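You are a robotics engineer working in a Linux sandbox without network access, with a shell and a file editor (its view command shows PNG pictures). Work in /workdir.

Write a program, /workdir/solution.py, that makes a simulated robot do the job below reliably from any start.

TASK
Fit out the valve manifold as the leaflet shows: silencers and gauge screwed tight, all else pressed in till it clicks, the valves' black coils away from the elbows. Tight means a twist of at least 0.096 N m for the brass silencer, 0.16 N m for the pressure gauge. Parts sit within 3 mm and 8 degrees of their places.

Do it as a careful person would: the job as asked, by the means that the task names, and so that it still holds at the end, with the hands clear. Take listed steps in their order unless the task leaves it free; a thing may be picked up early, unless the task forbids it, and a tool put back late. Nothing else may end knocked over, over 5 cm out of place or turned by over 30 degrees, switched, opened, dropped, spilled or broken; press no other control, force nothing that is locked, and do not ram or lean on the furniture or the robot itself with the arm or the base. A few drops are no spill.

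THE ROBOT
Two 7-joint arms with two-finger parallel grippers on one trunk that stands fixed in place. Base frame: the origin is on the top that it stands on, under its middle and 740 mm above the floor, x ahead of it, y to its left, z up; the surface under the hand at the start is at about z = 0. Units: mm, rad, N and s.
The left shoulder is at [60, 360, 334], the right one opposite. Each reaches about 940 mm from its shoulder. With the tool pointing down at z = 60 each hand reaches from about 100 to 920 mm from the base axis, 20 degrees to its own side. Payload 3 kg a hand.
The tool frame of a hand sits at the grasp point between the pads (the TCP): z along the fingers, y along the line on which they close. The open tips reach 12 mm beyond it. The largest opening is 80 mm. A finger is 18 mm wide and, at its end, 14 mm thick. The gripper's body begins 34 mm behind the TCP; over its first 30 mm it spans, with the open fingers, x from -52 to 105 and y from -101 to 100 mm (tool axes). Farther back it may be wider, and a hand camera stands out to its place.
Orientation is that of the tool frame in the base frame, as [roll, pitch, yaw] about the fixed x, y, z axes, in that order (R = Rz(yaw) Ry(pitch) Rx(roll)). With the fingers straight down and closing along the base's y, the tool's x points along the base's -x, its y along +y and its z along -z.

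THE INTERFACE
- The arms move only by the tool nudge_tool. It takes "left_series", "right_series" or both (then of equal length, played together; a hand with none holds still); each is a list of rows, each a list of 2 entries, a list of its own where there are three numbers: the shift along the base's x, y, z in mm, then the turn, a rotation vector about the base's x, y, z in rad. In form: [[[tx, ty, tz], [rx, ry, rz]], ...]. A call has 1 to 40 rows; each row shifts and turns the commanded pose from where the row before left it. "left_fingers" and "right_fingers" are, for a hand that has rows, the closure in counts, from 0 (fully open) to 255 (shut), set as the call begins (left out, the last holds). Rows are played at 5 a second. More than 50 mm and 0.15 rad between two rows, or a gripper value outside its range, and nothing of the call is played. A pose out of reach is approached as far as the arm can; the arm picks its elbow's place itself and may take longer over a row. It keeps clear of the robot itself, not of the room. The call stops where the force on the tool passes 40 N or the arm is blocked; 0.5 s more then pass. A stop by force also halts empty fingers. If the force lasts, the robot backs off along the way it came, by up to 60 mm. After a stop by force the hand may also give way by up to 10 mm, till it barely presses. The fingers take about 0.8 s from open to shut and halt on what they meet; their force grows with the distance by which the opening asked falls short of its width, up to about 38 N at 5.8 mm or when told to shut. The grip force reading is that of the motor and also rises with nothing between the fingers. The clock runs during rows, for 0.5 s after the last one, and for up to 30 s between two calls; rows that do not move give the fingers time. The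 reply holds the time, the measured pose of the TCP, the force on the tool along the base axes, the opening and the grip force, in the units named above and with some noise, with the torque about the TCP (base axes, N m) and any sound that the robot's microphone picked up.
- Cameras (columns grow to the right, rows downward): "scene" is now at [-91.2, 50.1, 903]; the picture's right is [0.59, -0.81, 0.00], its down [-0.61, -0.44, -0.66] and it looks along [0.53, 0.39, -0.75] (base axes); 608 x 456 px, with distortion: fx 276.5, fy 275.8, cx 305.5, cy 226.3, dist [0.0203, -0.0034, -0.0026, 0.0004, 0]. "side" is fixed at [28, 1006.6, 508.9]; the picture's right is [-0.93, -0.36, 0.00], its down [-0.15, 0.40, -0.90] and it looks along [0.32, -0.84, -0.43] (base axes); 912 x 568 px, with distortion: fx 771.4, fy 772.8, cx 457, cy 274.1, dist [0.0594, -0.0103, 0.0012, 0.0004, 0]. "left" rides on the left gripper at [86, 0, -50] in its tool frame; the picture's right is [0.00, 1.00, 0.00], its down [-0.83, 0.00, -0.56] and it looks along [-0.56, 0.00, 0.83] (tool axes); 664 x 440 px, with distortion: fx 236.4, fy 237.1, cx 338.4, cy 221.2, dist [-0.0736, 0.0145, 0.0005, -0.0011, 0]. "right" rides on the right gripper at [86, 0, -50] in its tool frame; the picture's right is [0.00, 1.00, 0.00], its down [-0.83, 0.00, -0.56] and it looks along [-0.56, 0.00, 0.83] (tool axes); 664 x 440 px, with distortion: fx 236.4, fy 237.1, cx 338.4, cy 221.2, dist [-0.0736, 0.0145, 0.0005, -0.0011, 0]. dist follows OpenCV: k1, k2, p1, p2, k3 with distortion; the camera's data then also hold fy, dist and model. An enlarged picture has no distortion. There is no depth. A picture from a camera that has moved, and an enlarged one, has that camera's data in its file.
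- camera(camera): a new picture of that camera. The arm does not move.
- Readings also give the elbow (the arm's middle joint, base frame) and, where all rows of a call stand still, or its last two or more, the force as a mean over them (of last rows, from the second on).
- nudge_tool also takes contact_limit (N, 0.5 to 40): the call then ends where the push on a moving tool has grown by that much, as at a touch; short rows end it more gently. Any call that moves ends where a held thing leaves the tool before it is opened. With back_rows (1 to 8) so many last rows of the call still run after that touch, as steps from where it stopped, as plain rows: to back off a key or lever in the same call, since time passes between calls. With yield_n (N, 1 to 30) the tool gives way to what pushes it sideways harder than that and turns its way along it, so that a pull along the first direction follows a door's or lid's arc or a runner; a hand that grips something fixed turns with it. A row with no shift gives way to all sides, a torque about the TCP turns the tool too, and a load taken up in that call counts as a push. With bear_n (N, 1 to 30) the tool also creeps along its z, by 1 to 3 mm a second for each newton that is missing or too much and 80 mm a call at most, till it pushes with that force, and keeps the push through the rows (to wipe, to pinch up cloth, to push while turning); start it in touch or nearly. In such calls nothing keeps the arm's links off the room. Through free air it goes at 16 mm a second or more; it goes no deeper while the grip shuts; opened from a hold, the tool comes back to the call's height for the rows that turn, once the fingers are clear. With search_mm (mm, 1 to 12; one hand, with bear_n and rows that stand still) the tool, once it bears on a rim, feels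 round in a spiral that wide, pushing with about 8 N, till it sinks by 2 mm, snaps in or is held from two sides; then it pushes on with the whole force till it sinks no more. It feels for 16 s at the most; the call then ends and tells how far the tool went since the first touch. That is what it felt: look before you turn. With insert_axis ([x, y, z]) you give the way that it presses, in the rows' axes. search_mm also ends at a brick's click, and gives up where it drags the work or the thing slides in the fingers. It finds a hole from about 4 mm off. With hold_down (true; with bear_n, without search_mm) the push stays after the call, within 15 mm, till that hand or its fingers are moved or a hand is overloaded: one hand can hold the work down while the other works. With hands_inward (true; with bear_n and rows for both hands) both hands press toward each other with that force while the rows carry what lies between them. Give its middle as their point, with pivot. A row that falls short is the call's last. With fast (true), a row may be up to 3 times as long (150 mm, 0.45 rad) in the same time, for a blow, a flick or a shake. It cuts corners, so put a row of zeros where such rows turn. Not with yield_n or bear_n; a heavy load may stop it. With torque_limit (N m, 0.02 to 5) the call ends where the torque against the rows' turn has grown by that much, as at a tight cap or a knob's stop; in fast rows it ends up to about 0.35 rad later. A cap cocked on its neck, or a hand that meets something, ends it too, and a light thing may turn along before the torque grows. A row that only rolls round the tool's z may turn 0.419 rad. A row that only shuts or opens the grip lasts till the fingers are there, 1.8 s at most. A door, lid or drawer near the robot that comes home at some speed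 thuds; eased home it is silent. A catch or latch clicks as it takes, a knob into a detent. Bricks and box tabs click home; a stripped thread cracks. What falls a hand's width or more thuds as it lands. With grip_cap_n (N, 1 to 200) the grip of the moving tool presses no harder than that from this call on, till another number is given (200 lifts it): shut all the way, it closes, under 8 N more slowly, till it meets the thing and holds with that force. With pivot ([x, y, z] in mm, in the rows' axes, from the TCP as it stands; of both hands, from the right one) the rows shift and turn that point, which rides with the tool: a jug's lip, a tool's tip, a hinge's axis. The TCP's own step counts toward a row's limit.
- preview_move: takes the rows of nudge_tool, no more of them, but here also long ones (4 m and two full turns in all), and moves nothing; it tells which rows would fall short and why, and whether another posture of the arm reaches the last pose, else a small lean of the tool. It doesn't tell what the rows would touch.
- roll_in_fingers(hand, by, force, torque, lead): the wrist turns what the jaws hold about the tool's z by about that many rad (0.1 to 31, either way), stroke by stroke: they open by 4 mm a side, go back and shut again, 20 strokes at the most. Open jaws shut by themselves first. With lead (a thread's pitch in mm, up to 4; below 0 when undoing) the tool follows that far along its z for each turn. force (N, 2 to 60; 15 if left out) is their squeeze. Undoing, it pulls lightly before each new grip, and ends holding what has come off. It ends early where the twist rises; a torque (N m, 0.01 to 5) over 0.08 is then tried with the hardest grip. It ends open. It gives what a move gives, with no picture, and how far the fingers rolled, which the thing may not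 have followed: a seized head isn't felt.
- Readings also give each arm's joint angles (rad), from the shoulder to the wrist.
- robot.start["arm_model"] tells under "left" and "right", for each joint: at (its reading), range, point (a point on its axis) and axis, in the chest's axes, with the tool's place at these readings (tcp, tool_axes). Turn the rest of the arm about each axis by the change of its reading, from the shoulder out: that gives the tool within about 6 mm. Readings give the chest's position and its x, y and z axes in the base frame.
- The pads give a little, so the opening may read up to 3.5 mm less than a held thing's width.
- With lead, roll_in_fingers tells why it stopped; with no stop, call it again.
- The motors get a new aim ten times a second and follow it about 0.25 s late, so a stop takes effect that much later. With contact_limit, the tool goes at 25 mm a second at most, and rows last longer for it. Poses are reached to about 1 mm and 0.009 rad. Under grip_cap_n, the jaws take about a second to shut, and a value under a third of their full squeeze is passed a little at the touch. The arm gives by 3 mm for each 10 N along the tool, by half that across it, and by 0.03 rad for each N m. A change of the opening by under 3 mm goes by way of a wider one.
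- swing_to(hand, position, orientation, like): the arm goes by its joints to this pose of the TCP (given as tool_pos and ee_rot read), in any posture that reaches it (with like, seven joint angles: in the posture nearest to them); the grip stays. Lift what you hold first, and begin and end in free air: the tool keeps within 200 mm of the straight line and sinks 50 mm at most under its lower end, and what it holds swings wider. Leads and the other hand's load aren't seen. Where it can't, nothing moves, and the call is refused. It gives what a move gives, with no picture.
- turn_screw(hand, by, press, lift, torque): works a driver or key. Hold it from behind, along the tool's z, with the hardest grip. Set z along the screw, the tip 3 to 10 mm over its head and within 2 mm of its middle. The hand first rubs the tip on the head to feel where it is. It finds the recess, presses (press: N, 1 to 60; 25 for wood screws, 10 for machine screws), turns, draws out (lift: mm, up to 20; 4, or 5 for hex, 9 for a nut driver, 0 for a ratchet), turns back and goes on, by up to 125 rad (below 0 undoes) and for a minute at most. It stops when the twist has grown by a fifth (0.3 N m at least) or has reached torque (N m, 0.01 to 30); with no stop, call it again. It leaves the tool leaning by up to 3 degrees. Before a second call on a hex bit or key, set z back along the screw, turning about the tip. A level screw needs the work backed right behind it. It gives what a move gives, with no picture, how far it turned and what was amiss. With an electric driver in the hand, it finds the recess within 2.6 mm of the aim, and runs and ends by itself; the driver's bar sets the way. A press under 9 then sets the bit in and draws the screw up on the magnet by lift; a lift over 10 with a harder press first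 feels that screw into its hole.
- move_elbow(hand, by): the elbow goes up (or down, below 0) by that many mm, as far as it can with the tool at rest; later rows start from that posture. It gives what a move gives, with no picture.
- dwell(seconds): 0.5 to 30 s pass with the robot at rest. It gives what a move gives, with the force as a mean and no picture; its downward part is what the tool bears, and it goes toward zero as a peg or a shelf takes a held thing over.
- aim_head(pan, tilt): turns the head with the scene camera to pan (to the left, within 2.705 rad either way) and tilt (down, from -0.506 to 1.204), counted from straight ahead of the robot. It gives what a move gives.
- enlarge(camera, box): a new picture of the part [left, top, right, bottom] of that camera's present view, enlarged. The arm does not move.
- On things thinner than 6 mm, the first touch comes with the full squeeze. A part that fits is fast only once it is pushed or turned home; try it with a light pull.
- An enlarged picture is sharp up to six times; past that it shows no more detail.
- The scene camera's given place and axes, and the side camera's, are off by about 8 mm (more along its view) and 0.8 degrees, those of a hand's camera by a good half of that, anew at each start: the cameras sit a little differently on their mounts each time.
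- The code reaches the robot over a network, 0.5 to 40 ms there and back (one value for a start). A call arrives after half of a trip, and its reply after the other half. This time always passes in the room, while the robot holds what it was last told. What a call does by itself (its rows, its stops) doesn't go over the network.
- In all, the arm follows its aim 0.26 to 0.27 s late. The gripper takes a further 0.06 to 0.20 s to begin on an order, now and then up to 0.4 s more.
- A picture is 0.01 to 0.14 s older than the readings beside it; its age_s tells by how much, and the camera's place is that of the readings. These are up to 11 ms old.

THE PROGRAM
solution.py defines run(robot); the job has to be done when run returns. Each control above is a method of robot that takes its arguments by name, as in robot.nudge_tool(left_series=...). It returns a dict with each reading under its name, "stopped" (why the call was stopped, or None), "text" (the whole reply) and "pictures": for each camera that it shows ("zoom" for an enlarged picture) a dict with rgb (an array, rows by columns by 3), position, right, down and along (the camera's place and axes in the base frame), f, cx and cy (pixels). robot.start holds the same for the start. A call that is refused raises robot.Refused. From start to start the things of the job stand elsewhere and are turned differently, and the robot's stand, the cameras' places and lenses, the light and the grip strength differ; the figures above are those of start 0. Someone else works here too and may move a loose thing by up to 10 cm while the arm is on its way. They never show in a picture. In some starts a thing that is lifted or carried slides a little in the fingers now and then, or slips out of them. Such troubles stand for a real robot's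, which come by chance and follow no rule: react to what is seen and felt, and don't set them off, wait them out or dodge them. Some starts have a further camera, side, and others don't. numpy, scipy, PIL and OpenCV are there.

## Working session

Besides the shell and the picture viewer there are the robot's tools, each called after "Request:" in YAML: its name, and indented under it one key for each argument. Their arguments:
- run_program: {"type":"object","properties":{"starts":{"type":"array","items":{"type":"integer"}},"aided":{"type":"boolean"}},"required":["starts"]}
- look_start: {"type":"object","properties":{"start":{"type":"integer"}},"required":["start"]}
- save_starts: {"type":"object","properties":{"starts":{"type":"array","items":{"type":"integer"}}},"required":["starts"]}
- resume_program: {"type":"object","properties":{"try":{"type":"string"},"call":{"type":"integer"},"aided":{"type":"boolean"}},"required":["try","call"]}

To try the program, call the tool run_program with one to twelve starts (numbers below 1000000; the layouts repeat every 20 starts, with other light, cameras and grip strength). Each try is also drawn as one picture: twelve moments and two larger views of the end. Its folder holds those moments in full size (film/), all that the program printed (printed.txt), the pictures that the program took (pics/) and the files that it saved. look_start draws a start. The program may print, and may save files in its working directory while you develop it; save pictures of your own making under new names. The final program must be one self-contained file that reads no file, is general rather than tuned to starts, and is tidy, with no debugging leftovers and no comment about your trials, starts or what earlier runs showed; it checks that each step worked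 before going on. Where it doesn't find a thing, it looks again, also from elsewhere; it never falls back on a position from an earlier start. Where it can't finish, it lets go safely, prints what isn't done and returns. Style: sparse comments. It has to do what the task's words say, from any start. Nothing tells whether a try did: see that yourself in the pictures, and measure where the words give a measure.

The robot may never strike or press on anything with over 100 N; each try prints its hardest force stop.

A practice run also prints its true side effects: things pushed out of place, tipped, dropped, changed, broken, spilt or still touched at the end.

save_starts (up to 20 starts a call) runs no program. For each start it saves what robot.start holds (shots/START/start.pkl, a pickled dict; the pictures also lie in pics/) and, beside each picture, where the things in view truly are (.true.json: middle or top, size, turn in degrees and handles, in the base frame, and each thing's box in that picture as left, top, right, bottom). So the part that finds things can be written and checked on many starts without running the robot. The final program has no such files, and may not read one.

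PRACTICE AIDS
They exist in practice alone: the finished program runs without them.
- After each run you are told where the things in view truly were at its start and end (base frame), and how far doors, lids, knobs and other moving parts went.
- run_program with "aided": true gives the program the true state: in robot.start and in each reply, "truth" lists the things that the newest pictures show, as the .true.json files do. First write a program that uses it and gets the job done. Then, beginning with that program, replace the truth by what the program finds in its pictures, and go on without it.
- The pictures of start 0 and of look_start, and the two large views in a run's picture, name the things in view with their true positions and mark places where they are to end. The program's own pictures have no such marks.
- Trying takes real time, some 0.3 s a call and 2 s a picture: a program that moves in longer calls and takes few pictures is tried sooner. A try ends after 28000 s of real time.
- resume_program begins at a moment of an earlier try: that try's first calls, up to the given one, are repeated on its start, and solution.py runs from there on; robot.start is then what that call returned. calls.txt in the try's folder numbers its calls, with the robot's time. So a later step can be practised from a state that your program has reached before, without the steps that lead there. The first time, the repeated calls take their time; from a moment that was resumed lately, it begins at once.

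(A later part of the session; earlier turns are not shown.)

View /workdir/v/a.png

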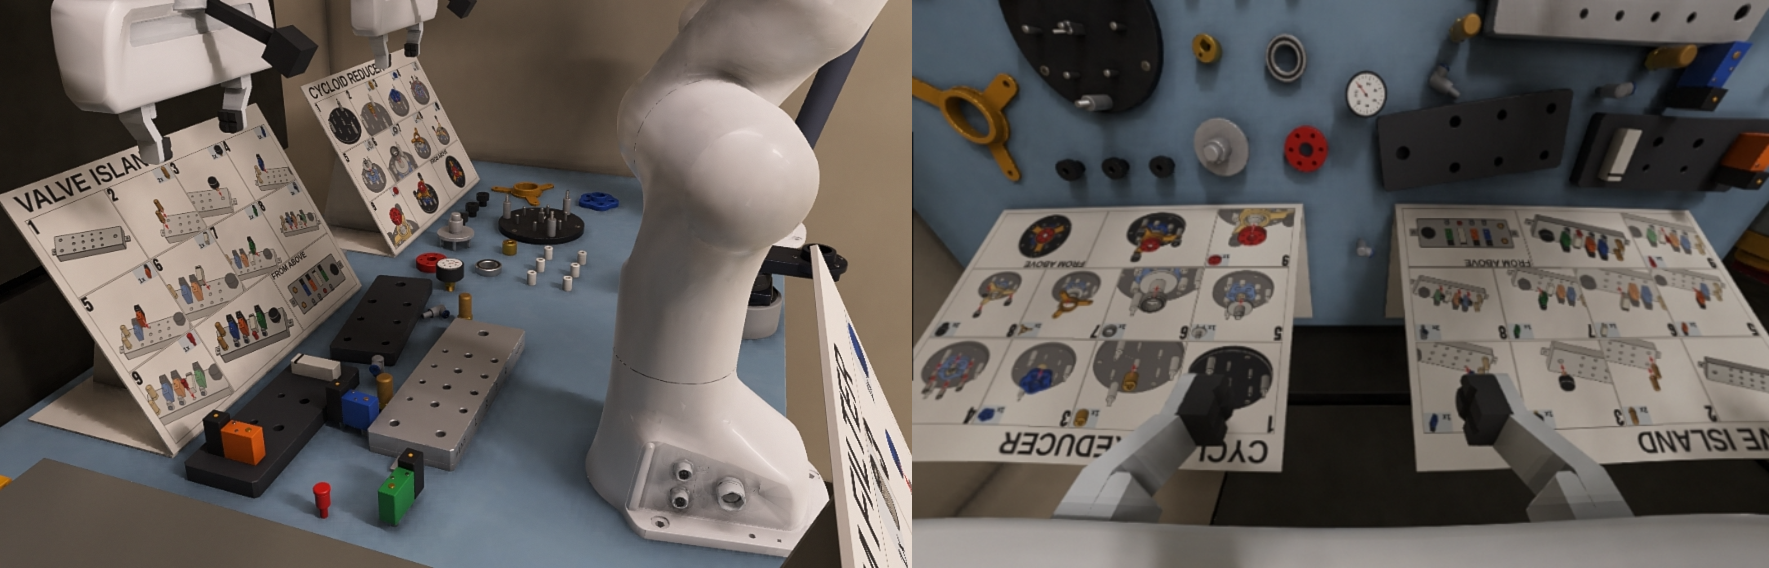

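```bash
cd /workdir && cat m10.py; for r in 012_start6 013_start10 016_start12 017_start27; do echo "== $r"; cut -c1-420 runs/$r/printed.txt | head -40; done
```

```text
def run(robot):
  try:
    t0=time.time(); rig=Rig(robot)
    def setw(things):
        H=Heights().plus(things); rig.floor=H.widened(18); rig.furniture=H.surface(); return H
    I=np.eye(4)
    setw([(slab([100,-700,0],[800,900,110]),I),(slab([540,-700,0],[800,900,200]),I),(slab([620,-700,0],[800,900,270]),I),(slab([690,-700,0],[800,900,900]),I)])
    for h in HANDS: rig.nudge(h,[0,0,370-rig.tool(h)[2,3]])
    rig.park('left'); TAG[0]='sweep'; plate=None; V=[]
    for x,y in((380,230),(380,50),(380,350)):
        V+=(vs:=rig.sweep('right',np.array([x,y,370.]),np.array([[100,-300],[600,700]]).T.T@np.eye(2,3))); plate=find_manifold(vs)
        if plate is not None: break
    M=plate[:3,3]*[1,1,0]; B=pose(M,plate[:3,:3]); 
    room=[(s,B) for s in WORKPLACE]
    setw(room+[(slab([-130,-900,0],[450,330,63]),B)]+[(LEAFLET,B@pose([228,y,0])) for y in(50,-270,-580)])
    C=[]
    for h in HANDS[::-1]:
        rig.park(OTHER[h]); TAG[0]='sweep'
        for x,y in ((190,-80),(30,-90),(200,-300),(20,-290)) if h=='right' else ((200,100),(220,300),(60,270)):
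            try: V+=rig.sweep(h,M+[x,y,360],M+REGION)
            except Trouble as e: print('FAIL sweep',h,x,y,e)
        TAG[0]='cal'
        for k,(az,r,y) in enumerate(((0,300,0),(60,170,-20),(110,300,0),(180,170,-10),(250,300,0),(300,170,20))):
            p=plate[:3,3]+y*Y
            eyes=np.array([p+direction(az+d,t)*r for d in(0,25,-25,50,-50) for t in((30,20) if k%3 else(5,15))])
            try: C.append(rig.look(h,p,eyes,r*0.95,np.arange(10)*0.25,(15,0,-15)[k%3]))
            except Trouble as e: print('FAIL cal',h,az,e)
    plate,err=calibrate(C,plate,rig.mounts)
    print('plate',plate[:3,3],np.degrees(rotvec(plate[:3,:3])[2]).round(2),err.round(3),round(time.time()-t0),len(V))
    pickle.dump((rig.mounts,plate),open('cal.pkl','wb'))
    tr={}
    for e in LOG:
        for t in e['truth'] or []: tr[t['name'],tuple(t['centre'])]=t
    mine=('valve','blanking module','brass silencer','pressure gauge','elbow connector','stop plug','brass cam','output flange')
    P=sorted([t for t in tr.values() if t['name'].endswith(mine)]+[t for t in tr.values() if t['name']=='ring roller'][:1],key=lambda t:-t['centre'][1])
    for n,t in enumerate(P):
        p=np.array(t['centre']); TAG[0]='near%d'%n; h='left' if p[1]>380 or (p[1]>250 and p[0]>400) else 'right'
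        try:
            rig.park(OTHER[h]); first=None
            for k in range(2):
                ways=np.array([direction(az,tl) for az in range(0,360,45) for tl in(20,35)])
                c=np.tile([.4,0],8) if first is None else 3*np.maximum(ways@first-0.7,0)/0.3
                v=rig.look(h,p,p+ways*210,170,c); first=unit(v.pose[:3,3]-p); LOG[-1]['aim']=t
        except Trouble as e: print('FAIL near',h,p,e)
    print(round(time.time()-t0))
  finally: save()
== 012_start6
== brass silencer [358.0, 162.0, 23.0] -32.0
q [ 0.53  0.23  0.03  2.82 -0.09  0.09 -0.13] [ 0.29 -0.05  0.31  2.86  0.05  0.33 -0.23]
corr 14.5 [ 0.4  -0.3  -0.2   0.02 -0.02  0.22] [ 0.9 -0.1 -0.7] [0.01, -0.04, 0.01] 34.7 None []
q [ 0.36  0.24  0.14  2.81 -0.33  0.1   0.05]
shut 15.6 [ 0.4  -0.4  -0.3  -0.06  0.06  0.22] [ 0.1  0.6 -0.2] [-0.03, -0.01, 0.0] 17.0 None []
[('brass silencer', [357.0, 162.0, 94.0], -32.0, 0)]
q [-0.35  0.21  0.79  2.79  2.52 -0.25 -0.53] [nan nan nan nan nan nan nan]
Traceback (most recent call last):
  File "solution.py", line 739, in run
    T=go(q,yaws,50); down(T); T=shifted(T,[0,0,-stem-3])
  File "solution.py", line 716, in go
    rig.travel(h,q2,U); return Ts[i]
    ~~~~~~~~~~^^^^^^^^
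  File "solution.py", line 405, in travel
    for q in self.route(hand, goal):
             ~~~~~~~~~~^^^^^^^^^^^^
  File "solution.py", line 363, in route
    ends = np.minimum(self.clearance(hand, np.array([start, goal])) - 2, 0)
                      ~~~~~~~~~~~~~~^^^^^^^^^^^^^^^^^^^^^^^^^^^^^^^
  File "solution.py", line 349, in clearance
    (self.obstacles.query(balls, distance_upper_bound=150)[0] - radii).min(1) - 15,
     ~~~~~~~~~~~~~~~~~~~~^^^^^^^^^^^^^^^^^^^^^^^^^^^^^^^^^
  File "scipy/spatial/_ckdtree.pyx", line 794, in scipy.spatial._ckdtree.cKDTree.query
ValueError: 'x' must be finite, check for nan or inf values
== 013_start10
== brass silencer [346.0, 25.0, 23.0] 174.0
q 0.0 [ 0.92  0.22  0.01  2.47 -0.01  0.46 -0.63] [ 0.93  0.45  0.    2.43 -0.01  0.26 -0.63]
corr 12.4 [ 0.4  -0.1   0.2  -0.17  0.03  0.27] [-0.3 -0.4 -0.3] [0.03, 0.0, 0.0] 34.2 None []
q [ 0.87  0.41  0.04  2.44 -0.07  0.3  -0.59]
shut 13.6 [ 0.5   0.1   1.4  -0.17  0.03  0.27] [ 0.2 -0.4  0.8] [0.02, -0.02, -0.02] 17.1 None []
[('brass silencer', [346.0, 24.0, 93.0], 174.0, 1)]
q 0.1 [ 1.12  0.6   0.13  1.79 -0.11  0.76 -1.84] [ 1.14  0.72  0.1   1.77 -0.11  0.65 -1.84]
corr 21.7 [-0.2   0.9  -0.9  -0.21  0.23  0.11] [-0.1  0.1 -0.6] [0.01, 0.01, -0.02] 17.1 None []
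q [ 1.08  0.7   0.16  1.77 -0.17  0.68 -1.8 ]
search 26.6 [0.3  0.1  5.8  0.38 0.   0.23] [ 1.6 -0.3 -0.6] [-0.03, 0.01, -0.01] 17.1 stopped in row 11 (right hand): it sank and bears again, or is held from two sides; the commanded pose is now the measured one [('the right tool went since the first touch', '[0.0, -0.1, -0.1]')]
roll 90.2 [ -0.1   -0.4    3.4    0.91   0.73 -99.58] [-0.1 -0.4 -0.2] [-0.01, 0.01, 0.01] 28.4 None [('fingers rolled', '17.453'), ('strokes', '7')]
[('brass silencer', [276.0, 259.0, 42.0], -19.0, 0)]
roll 127.9 [   0.2     0.4     2.2     0.98    0.82 -122.43] [-0.5  0.1 -0.3] [0.02, -0.02, 0.01] 28.4 the twist at the wrist rose to the torque asked for [('fingers rolled', '7.557'), ('strokes', '5')]
[('brass silencer', [276.0, 259.0, 41.0], -88.0, 0)]
[('brass silencer', [276.0, 259.0, 41.0], -88.0, 0)]
== blue valve [326.0, 217.0, 27.0] 23.0
q 0.0 [ 1.12  0.54  0.01  1.9  -0.01  0.7  -0.84] [ 1.13  0.72  0.01  1.86 -0.01  0.56 -0.84]
corr 137.9 [ 0.16  1.02  0.8  -0.49  0.14  0.08] [ 0.2  0.  -0.6] [0.02, 0.01, -0.01] 34.2 None []
q [ 1.09  0.69  0.04  1.86 -0.05  0.6  -0.81]
shut 138.8 [ 0.16  1.12  0.8  -0.49  0.14  0.08] [0.1 0.7 1.4] [0.0, -0.02, -0.01] 17.4 None []
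[('blue valve', [327.0, 216.0, 99.0], 23.0, 0)]
q 0.0 [ 1.15  0.24  0.02  2.38 -0.01  0.52  1.17] [ 1.16  0.41  0.01  2.36 -0.01  0.37  1.17]
corr 147.5 [ 0.1  -0.7  -1.    0.03  0.11 -0.17] [-0.3 -0.2  0. ] [0.02, -0.01, -0.01] 17.4 None []
q [ 1.16  0.37  0.01  2.37 -0.    0.4   1.17]
push 149.0 [ 1.1  -0.1  11.    0.03  0.   -0.11] [ 0.2  0.  -0.8] [-0.04, 0.0, -0.01] 17.4 None []
push 150.6 [ 1.1  -0.2   9.7   0.03  0.11 -0.11] [-0.7 -0.2 -0.2] [0.02, 0.0, -0.01] 17.4 None []
push 152.1 [ 1.3  -0.4   7.3   0.2   0.11 -0.1 ] [-1.   3.4 -0.3] [0.11, 0.02, 0.03] 17.4 None []
push 153.7 [ 1.2  -0.5   5.1   0.32  0.   -0.1 ] [0.4 2.9 0.6] [0.11, -0.02, 0.03] 17.4 None []
push 155.2 [ 1.1  -0.5   1.8   0.32  0.   -0.1 ] [ 0.8  3.8 -0.8] [0.09, -0.04, 0.01] 17.4 None []
push 156.8 [ 1.5  -0.5   1.1   0.32  0.23 -0.1 ] [-1.6  4.4  2.9] [0.09, 0.16, -0.03] 17.4 None []
push 158.3 [ 1.5  -0.3   1.    0.15  0.29 -0.1 ] [-0.2  1.1  9.6] [-0.05, 0.22, 0.01] 17.4 None []
push 159.9 [ 1.5  -0.2   0.9   0.09  0.17 -0.1 ] [-2.  -2.8 16.6] [-0.09, 0.15, 0.04] 17.4 None []
push 161.4 [ 1.6  -0.2   0.9   0.2   0.11 -0.1 ] [-2.4 -3.9 21.4] [-0.11, 0.12, -0.01] 17.4 None []
[('blue valve', [264.0, 105.0, 41.0], -90.0, 0)]
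pull 163.2 [ 1.6  -0.2   0.9   0.2  -0.   -0.17] [-0.9 -1.8 14.4] [-0.05, 0.1, 0.05] 17.4 None []
pull 164.9 [ 1.5  -0.2   0.9   0.09 -0.   -0.17] [-0.2 -1.8  7.8] [-0.03, 0.01, 0.01] 17.4 None []
pull 166.7 [ 1.4 -0.3  0.9  0.2  0.  -0.1] [0.9 2.8 2.4] [0.07, 0.04, 0.01] 17.4 None []
[('blue valve', [264.0, 105.0, 41.0], -90.0, 0)]
== elbow connector [329.0, 95.0, 19.0] 103.0
q 0.0 [ 1.08  0.32 -0.04  2.31  0.02  0.51 -2.34] [ 1.06  0.54 -0.02  2.26  0.02  0.34 -2.34]
== 016_start12
rough [250.35 349.45  26.  ] 13
plate [250.06 350.15  26.61] 0.04 0.367 118 63.0 26
plate [250.08 350.2   26.7 ] 0.03 0.367 118 63.0 26
222
== 017_start27
rough [300.3  201.39  26.  ] 16
right 0 [ 0.4   0.2  -0.1   0.02  0.08  0.09]
right 1 [ 0.1   0.3  -0.2  -0.   -0.06  0.17]
right 2 [ 0.1  -0.1  -0.1  -0.06  0.03  0.11]
right 3 [ 0.1   0.   -0.1  -0.1  -0.06 -0.08]
right 4 [ 0.1   0.2  -0.2  -0.07  0.11 -0.11]
right 5 [-0.1   0.   -0.1   0.   -0.   -0.06]
right 6 [ 0.2  -0.2   0.    0.11  0.   -0.11]
right 7 [-0.3  -0.1   0.    0.    0.   -0.11]
right 8 [ 0.1   0.   -0.1  -0.1  -0.06  0.11]
right 9 [ 0.   -0.1   0.1   0.16  0.04  0.17]
left 0 [-0.1  0.  -0.1  0.   0.   0. ]
left 1 [-0.1  -0.2   0.1   0.06 -0.11  0.  ]
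left 2 [ 0.1  -0.1  -0.1   0.   -0.   -0.18]
left 3 [-0.1   0.1   0.2  -0.05 -0.03  0.11]
left 4 [ 0.1   0.1  -0.2   0.01  0.12 -0.09]
left 5 [ 0.   -0.3  -0.1   0.03  0.05 -0.28]
  swing dev left [0.05 0.03 0.24 2.66 0.15 0.88 0.17] [ 0.28  0.   -0.28 -0.    0.01  0.01 -0.01]
left 6 [-0.1  -0.1   0.   -0.    0.    0.12]
left 7 [ 0.2  -0.1   0.   -0.1  -0.06 -0.11]
left 8 [ 0.    0.1   0.    0.03 -0.05 -0.11]
left 9 [ 0.1   0.    0.1   0.09 -0.05  0.07]
```

```bash
cd /workdir && sed -n 1,200p m9.py; for r in 014_start10 015_start4; do echo "== $r"; cut -c1-260 runs/$r/printed.txt | grep -v '^q ' | head -64; done
```

```text
def start_world():
    return cKDTree(box_skin([[[100,-600,0],[520,900,55]],[[520,-600,0],[700,900,100]],[[600,-600,0],[700,900,270]],[[690,-600,0],[700,900,900]]],12))
def park(rig,h):
    Ts=np.array([pose([400,-280 if h=='right' else 620,400],pointing_down(y)) for y in(0,45,-45)]); i,q=rig.choose(h,Ts); rig.travel(h,q,Ts[i])
def counts(w): return int(round(255*(1-w/80)))
def run(robot):
  try:
    t0=time.time(); rig=Rig(robot); rig.obstacles=start_world(); h='right'; s=which(robot)
    M=np.array([MAN[s][0]+5,MAN[s][1],26.])
    tr=[t for t in robot.start['truth']]
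    for k in HANDS: rig.nudge(k,[0,0,370-rig.tool(k)[2,3]])
    park(rig,'left')
    def st(tag,T=None):
        r=rig.state; print(tag,r['time'],rig.tool(h)[:3,3] if T is None else difference(T,rig.tool(h))*[1,1,1,57,57,57],rig.force(h),r[h+'_wrist_torque'],rig.opening(h),r['stopped'],[(k,str(v)[:90]) for k,v in r.items() if k not in robot.start and k!='text' and 'mean' not in k and 'allow' not in k and 'stopped' not in k])
    def go(p,yaws,drop):
        Ts=np.array([pose(p,pointing_down(y)) for y in yaws]); arm=rig.arms[h]
        i,q=arm.postures(shifted(Ts,[0,0,drop])); q1=q
        for d in(drop/2,0,-15):
            q1=arm.follow(shifted(Ts[i],[0,0,d]),q1); ok=np.isfinite(q1[:,0]); i,q,q1=i[ok],q[ok],q1[ok]
        c=arm.awkwardness(q)+arm.awkwardness(q1)+100*(np.minimum(rig.clearance(h,q,at_work=True),rig.clearance(h,q1,at_work=True))<2)
        k=c.argmin(); print('q',c[k].round(1),q[k],q1[k])
        rig.travel(h,q[k],shifted(Ts[i[k]],[0,0,drop])); return Ts[i[k]]
    def fingers_(w): rig.nudge(h,[0,0,0],rest=0,**{h+'_fingers':counts(w)})
    def down(T,limit=8):
        rig.move(h,T,contact_limit=limit); st('down',T)
    def see(p):
        TAG[0]='x'; rig.picture(h,p,110); print([(t['name'],t['centre'],t.get('yaw'),t.get('tilt')) for t in TRUTH[0] if np.linalg.norm(np.array(t['centre'])-p)<40])
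    jobs=[('blue valve',[-1,63],12,31,18,0),('elbow connector',[-34,63],14,21,14,0),('stop plug',[-34,-9],12,19,14,0)]
    for n,hole,stem,gz,w,tq in jobs:
        c=[t for t in tr if t['name']==n and not t.get('tilt')]
        if not c: print('no',n); continue
        t=min(c,key=lambda t:abs(t['centre'][1]-100)); print('==',n,t['centre'],t['yaw'])
        foot=t['centre'][2]-t['size'][2]/2; p=np.array([*t['centre'][:2],foot+stem+gz]); off=0
        yaws=[0,45,-45,90,-90,135,-135,180]; 
        if 'valve' in n or 'elbow' in n: yaws=[t['yaw']+90,t['yaw']-90]
        if 'elbow' in n: p+=turn(Z,t['yaw']+90)@[4.25,0,0]
        if 'valve' in n: p+=turn(Z,t['yaw']+90)@[-6,0,0]
        fingers_(w+16); T=go(p,yaws,70); down(T)
        fingers_(0); st('shut',T); G=rig.tool(h)
        rig.nudge(h,[0,0,70],rest=2); see(rig.tool(h)[:3,3])
        q=M+[hole[0]+9*('valve' in n),hole[1],gz+stem+3]
        if not tq and 'plug' not in n: yaws=[np.degrees(np.arctan2(-G[1,0],-G[0,0]))-t['yaw']-90]
        if 'plug' in n: yaws=[0,180]
        T=go(q,yaws,50); down(T); T=shifted(T,[0,0,-stem-3])
        if tq:
            r=rig.nudge(h,[0,0,0],rest=10,bear_n=8,search_mm=4); st('search',T)
            for k in range(4):
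                r=rig.call('roll_in_fingers',hand=h,by=30,force=15,torque=tq*0.125,lead=1.0); st('roll',T); see(rig.tool(h)[:3,3])
                if r['stopped']: break
        else:
            r=rig.nudge(h,[0,0,-stem-1],speed=3,rest=2); st('in',T)
            for k in range(9):
                r=rig.nudge(h,[0,0,-1.5],speed=1.5,rest=3); st('push',T)
                if rig.force(h)[2]>25 or r.get('heard'): break
            rig.move(h,rig.tool(h),rest=2); st('relax',T)
        fingers_(w+4); st('open',T); rig.nudge(h,[0,0,60]); see(q-[0,0,30])
    P=np.array([380,100,330.]); rig.nudge(h,[0,0,100])
    for tilt in(0,20):
      A=pose(P,np.array([-Z,X,Y]).T@np.eye(3)); A=pose(P,np.array([-Z,-X,Y]).T); A[:3,1]=np.cross(A[:3,2],A[:3,0])
      A=pose(P,turn(X,tilt)@A[:3,:3]); i,q=rig.choose('right',A[None],margin=-10); rig.travel('right',q,A); fingers_(14)
      B=pose(P+[0,0,90],np.array([Y,X,-Z]).T); rig.nudge('left',[0,0,0],left_fingers=counts(26)); i,q=rig.choose('left',B[None],hands_meet=True,margin=-10); rig.travel('left',q,B)
      t=robot.preview_move(left_series=[[[0,0,-2],[0,0,0]]]*40)['text']; print(t[:20],t[t.find('(row'):][:150])
      r=rig.nudge('left',[0,0,-68],speed=4,contact_limit=5); h='left'; st('meet',shifted(B,[0,0,-90])); h='right'
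      rig.picture('right',P,150); rig.picture('left',P,150); rig.nudge('left',[0,0,100])
  finally: save()
== 014_start10
['stopped', 'text', 'time', 'left_tool_pos', 'left_ee_rot', 'left_contact_force', 'left_mean force', 'left_wrist_torque', 'left_opening', 'left_gripper_force', 'left_joint angles', 'left_elbow', 'right_tool_pos', 'right_ee_rot', 'right_contact_force', 'right_m
165.4 [259.6, 104.8, 58.7] [-0.9, -5.3, 25.7] [-0.78, -5.29, 25.87] None None
166.8 [259.4, 105.0, 57.9] [-1.2, -5.4, 27.4] [-0.63, -5.12, 26.34] None None
167.8 [259.7, 104.7, 54.9] [-1.1, -1.1, 1.9] [-2.79, -6.55, 28.32] None stopped in row 3 (right hand): the force on the tool passed its limit at 40 N (the readings are from after the stop); the commanded pose is now the measured one
[{'name': 'blue valve', 'centre': [264.0, 105.0, 41.0], 'size': [18.0, 56.0, 54.0], 'yaw': -90.0, 'tilt': 0, 'foot_top_z': [14.0, 68.0]}, {'name': 'orange valve', 'centre': [205.0, 349.0, 27.0], 'size': [18.0, 56.0, 54.0], 'yaw': 127.0, 'tilt': 0, 'foot_top_z'
169.2 [259.8, 104.8, 57.5] [0.2, -0.1, -0.6] [0.07, 0.45, -0.85] None None
170.6 [259.8, 104.8, 60.3] [-0.9, -0.4, 0.1] [-0.09, -0.02, -0.6] None None
171.9 [259.8, 104.7, 63.7] [-0.2, -1.0, -0.1] [0.03, 0.15, -0.68] None None
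173.3 [259.8, 104.6, 66.3] [-0.4, 0.1, -1.0] [-0.14, 0.08, -0.81] None None
174.6 [259.8, 104.8, 69.7] [-0.6, 1.4, -0.9] [-0.32, 0.12, -0.64] None None
175.9 [259.7, 104.8, 72.7] [1.1, -0.7, -0.7] [0.27, -0.03, -0.68] None None
177.3 [259.5, 104.5, 76.5] [-0.2, 0.1, -0.6] [-0.07, 0.02, -0.86] None None
178.6 [258.6, 104.0, 79.0] [-0.3, 0.7, -0.6] [0.03, -0.03, -0.91] None None
180.0 [258.4, 104.2, 81.6] [0.5, 0.2, -1.0] [0.03, -0.05, -0.78] None None
[{'name': 'blue valve', 'centre': [263.0, 104.0, 68.0], 'size': [18.0, 56.0, 54.0], 'yaw': -90.0, 'tilt': 0, 'foot_top_z': [41.0, 95.0]}, {'name': 'orange valve', 'centre': [205.0, 349.0, 27.0], 'size': [18.0, 56.0, 54.0], 'yaw': 127.0, 'tilt': 0, 'foot_top_z'
== 015_start4
== blue valve [316.0, 195.0, 27.0] -15.0
down 11.1 [ 0.35  0.5  -0.4   0.06  0.02 -0.08] [ 0.4 -0.1 -0.5] [0.03, 0.01, 0.02] 34.0 None []
shut 12.2 [ 0.55  0.5  -0.3   0.06  0.02 -0.08] [-0.6  0.7  0.4] [-0.02, -0.01, 0.0] 17.6 None []
[('blue valve', [317.0, 194.0, 98.0], -15.0, 0)]
down 19.1 [-0.9   0.3  -0.2   0.2  -0.11 -0.01] [-0.2 -0.1 -0.9] [0.0, 0.03, 0.02] 17.6 None []
in 21.0 [ 0.3  -0.3   5.1  -0.03 -0.11 -0.01] [-0.2 -5.   6.9] [-0.14, 0.0, -0.02] 17.6 None []
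push 22.4 [ 0.3  -0.1   4.6  -0.21 -0.17 -0.13] [-1.4 -6.2  9.5] [-0.22, -0.04, 0.0] 17.6 None []
push 23.7 [ 0.5   0.    3.9  -0.09 -0.17 -0.01] [-1.8 -6.2 12.6] [-0.27, 0.05, -0.02] 17.6 None []
push 25.0 [ 0.7   0.    3.3  -0.09 -0.06 -0.01] [-2.3 -7.5 15.7] [-0.29, 0.01, 0.0] 17.6 None []
push 26.3 [ 0.6  -0.1   0.5  -0.09 -0.06 -0.01] [-1.8 -5.5 12.6] [-0.21, -0.04, 0.0] 17.6 None [('heard', 'snap')]
relax 27.5 [ 0.6  -0.3   0.5   0.09 -0.06 -0.01] [-0.3 -0.8  0.3] [-0.05, -0.05, -0.03] 17.6 None []
open 28.4 [ 0.6  -0.3   0.4   0.09 -0.06 -0.01] [ 0.   0.  -0.2] [-0.03, -0.02, -0.01] 22.4 None []
[('blue valve', [264.0, 213.0, 42.0], -90.0, 0)]
== elbow connector [326.0, 33.0, 19.0] 32.0
down 38.2 [ 0.15 -0.7   3.5   0.05 -0.08 -0.21] [ 0.  -0.4  0.3] [-0.02, 0.04, -0.03] 30.2 stopped in row 3 (right hand): the force on the tool changed by as much as was asked; the commanded pose now lies on the row's line, as far along as the tool got []
shut 39.4 [ 0.35 -0.8   4.1   0.05 -0.08 -0.21] [-0.6 -1.   3. ] [0.03, 0.04, -0.02] 12.7 None []
[('elbow connector', [324.0, 33.0, 88.0], 32.0, 1)]
down 47.7 [ 0.3   0.3   0.    0.2  -0.    0.12] [0.2 0.5 0.8] [-0.02, -0.01, -0.01] 12.6 None []
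in 49.6 [0.9  0.3  7.9  0.02 0.11 0.12] [-1.4 -6.2 12.5] [-0.2, 0.04, 0.01] 12.6 None []
push 50.9 [1.   0.3  4.7  0.02 0.11 0.12] [-1.4 -2.9  9.2] [-0.14, 0.03, -0.03] 12.6 None [('heard', 'snap')]
relax 52.1 [1.   0.3  4.6  0.02 0.11 0.12] [-2.2 -1.3  0.6] [-0.03, 0.05, -0.02] 12.6 None []
open 53.0 [1.8  0.6  4.3  0.02 0.11 0.12] [0.3 0.  0. ] [-0.01, -0.03, 0.01] 17.8 None []
[('elbow connector', [213.0, 213.0, 31.0], -90.0, 1)]
== stop plug [332.0, -50.0, 17.0] 114.0
down 61.8 [-0.7   0.5   1.1  -0.06 -0.06  0.01] [ 0.5  0.  -0.7] [-0.02, -0.01, 0.0] 30.7 None []
shut 62.8 [-0.6   0.3   1.1  -0.06 -0.06  0.01] [0.4 0.3 0.1] [0.02, -0.02, -0.01] 14.6 None []
[('stop plug', [331.0, -50.0, 86.0], 114.0, 0)]
down 71.9 [ 1.   -1.2  -1.2   0.03  0.11 -0.11] [-0.3 -0.3 -0.3] [-0.01, 0.01, 0.0] 14.6 None []
in 73.8 [ 0.4  -0.1   4.6   0.03  0.11 -0.11] [ 0.  -1.   6.3] [-0.08, 0.01, 0.02] 14.6 None []
push 75.1 [ 0.2  -0.3   4.    0.09  0.11 -0.  ] [-2.1  0.   7.9] [-0.04, 0.08, 0.03] 14.6 None []
push 76.5 [ 0.3   0.    3.4   0.03  0.11 -0.11] [-0.7 -3.3 12.2] [-0.06, 0.06, -0.01] 14.6 None []
push 77.8 [ 0.3  -0.1   2.6   0.09 -0.   -0.11] [ 0.7 -3.2 13.1] [-0.09, -0.02, 0.0] 14.6 None []
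push 79.1 [ 0.3   0.   -0.6   0.03  0.11 -0.11] [-0.9 -2.4 10.1] [-0.08, 0.03, -0.01] 14.6 None [('heard', 'snap')]
relax 80.2 [ 0.3   0.   -0.6   0.03  0.11 -0.11] [0.6 0.2 1. ] [-0.03, 0.01, 0.0] 14.6 None []
open 81.5 [ 0.3   0.   -0.7   0.03  0.11 -0.11] [-0.1 -0.5  0.9] [0.01, 0.01, 0.01] 17.7 None []
[('stop plug', [216.0, 141.0, 29.0], -111.0, 1)]
every row is in reac h
meet 97.5 [-0.7  -0.9  22.    0.23 -0.09  0.18] [-0.3  0.4  0.8] [0.01, -0.01, 0.01] 25.7 None []
every row is in reac h
meet 108.6 [ 0.4   0.   23.8   0.23 -0.2   0.18] [-0.3  0.3  2.2] [0.06, 0.0, -0.01] 25.7 None []
```

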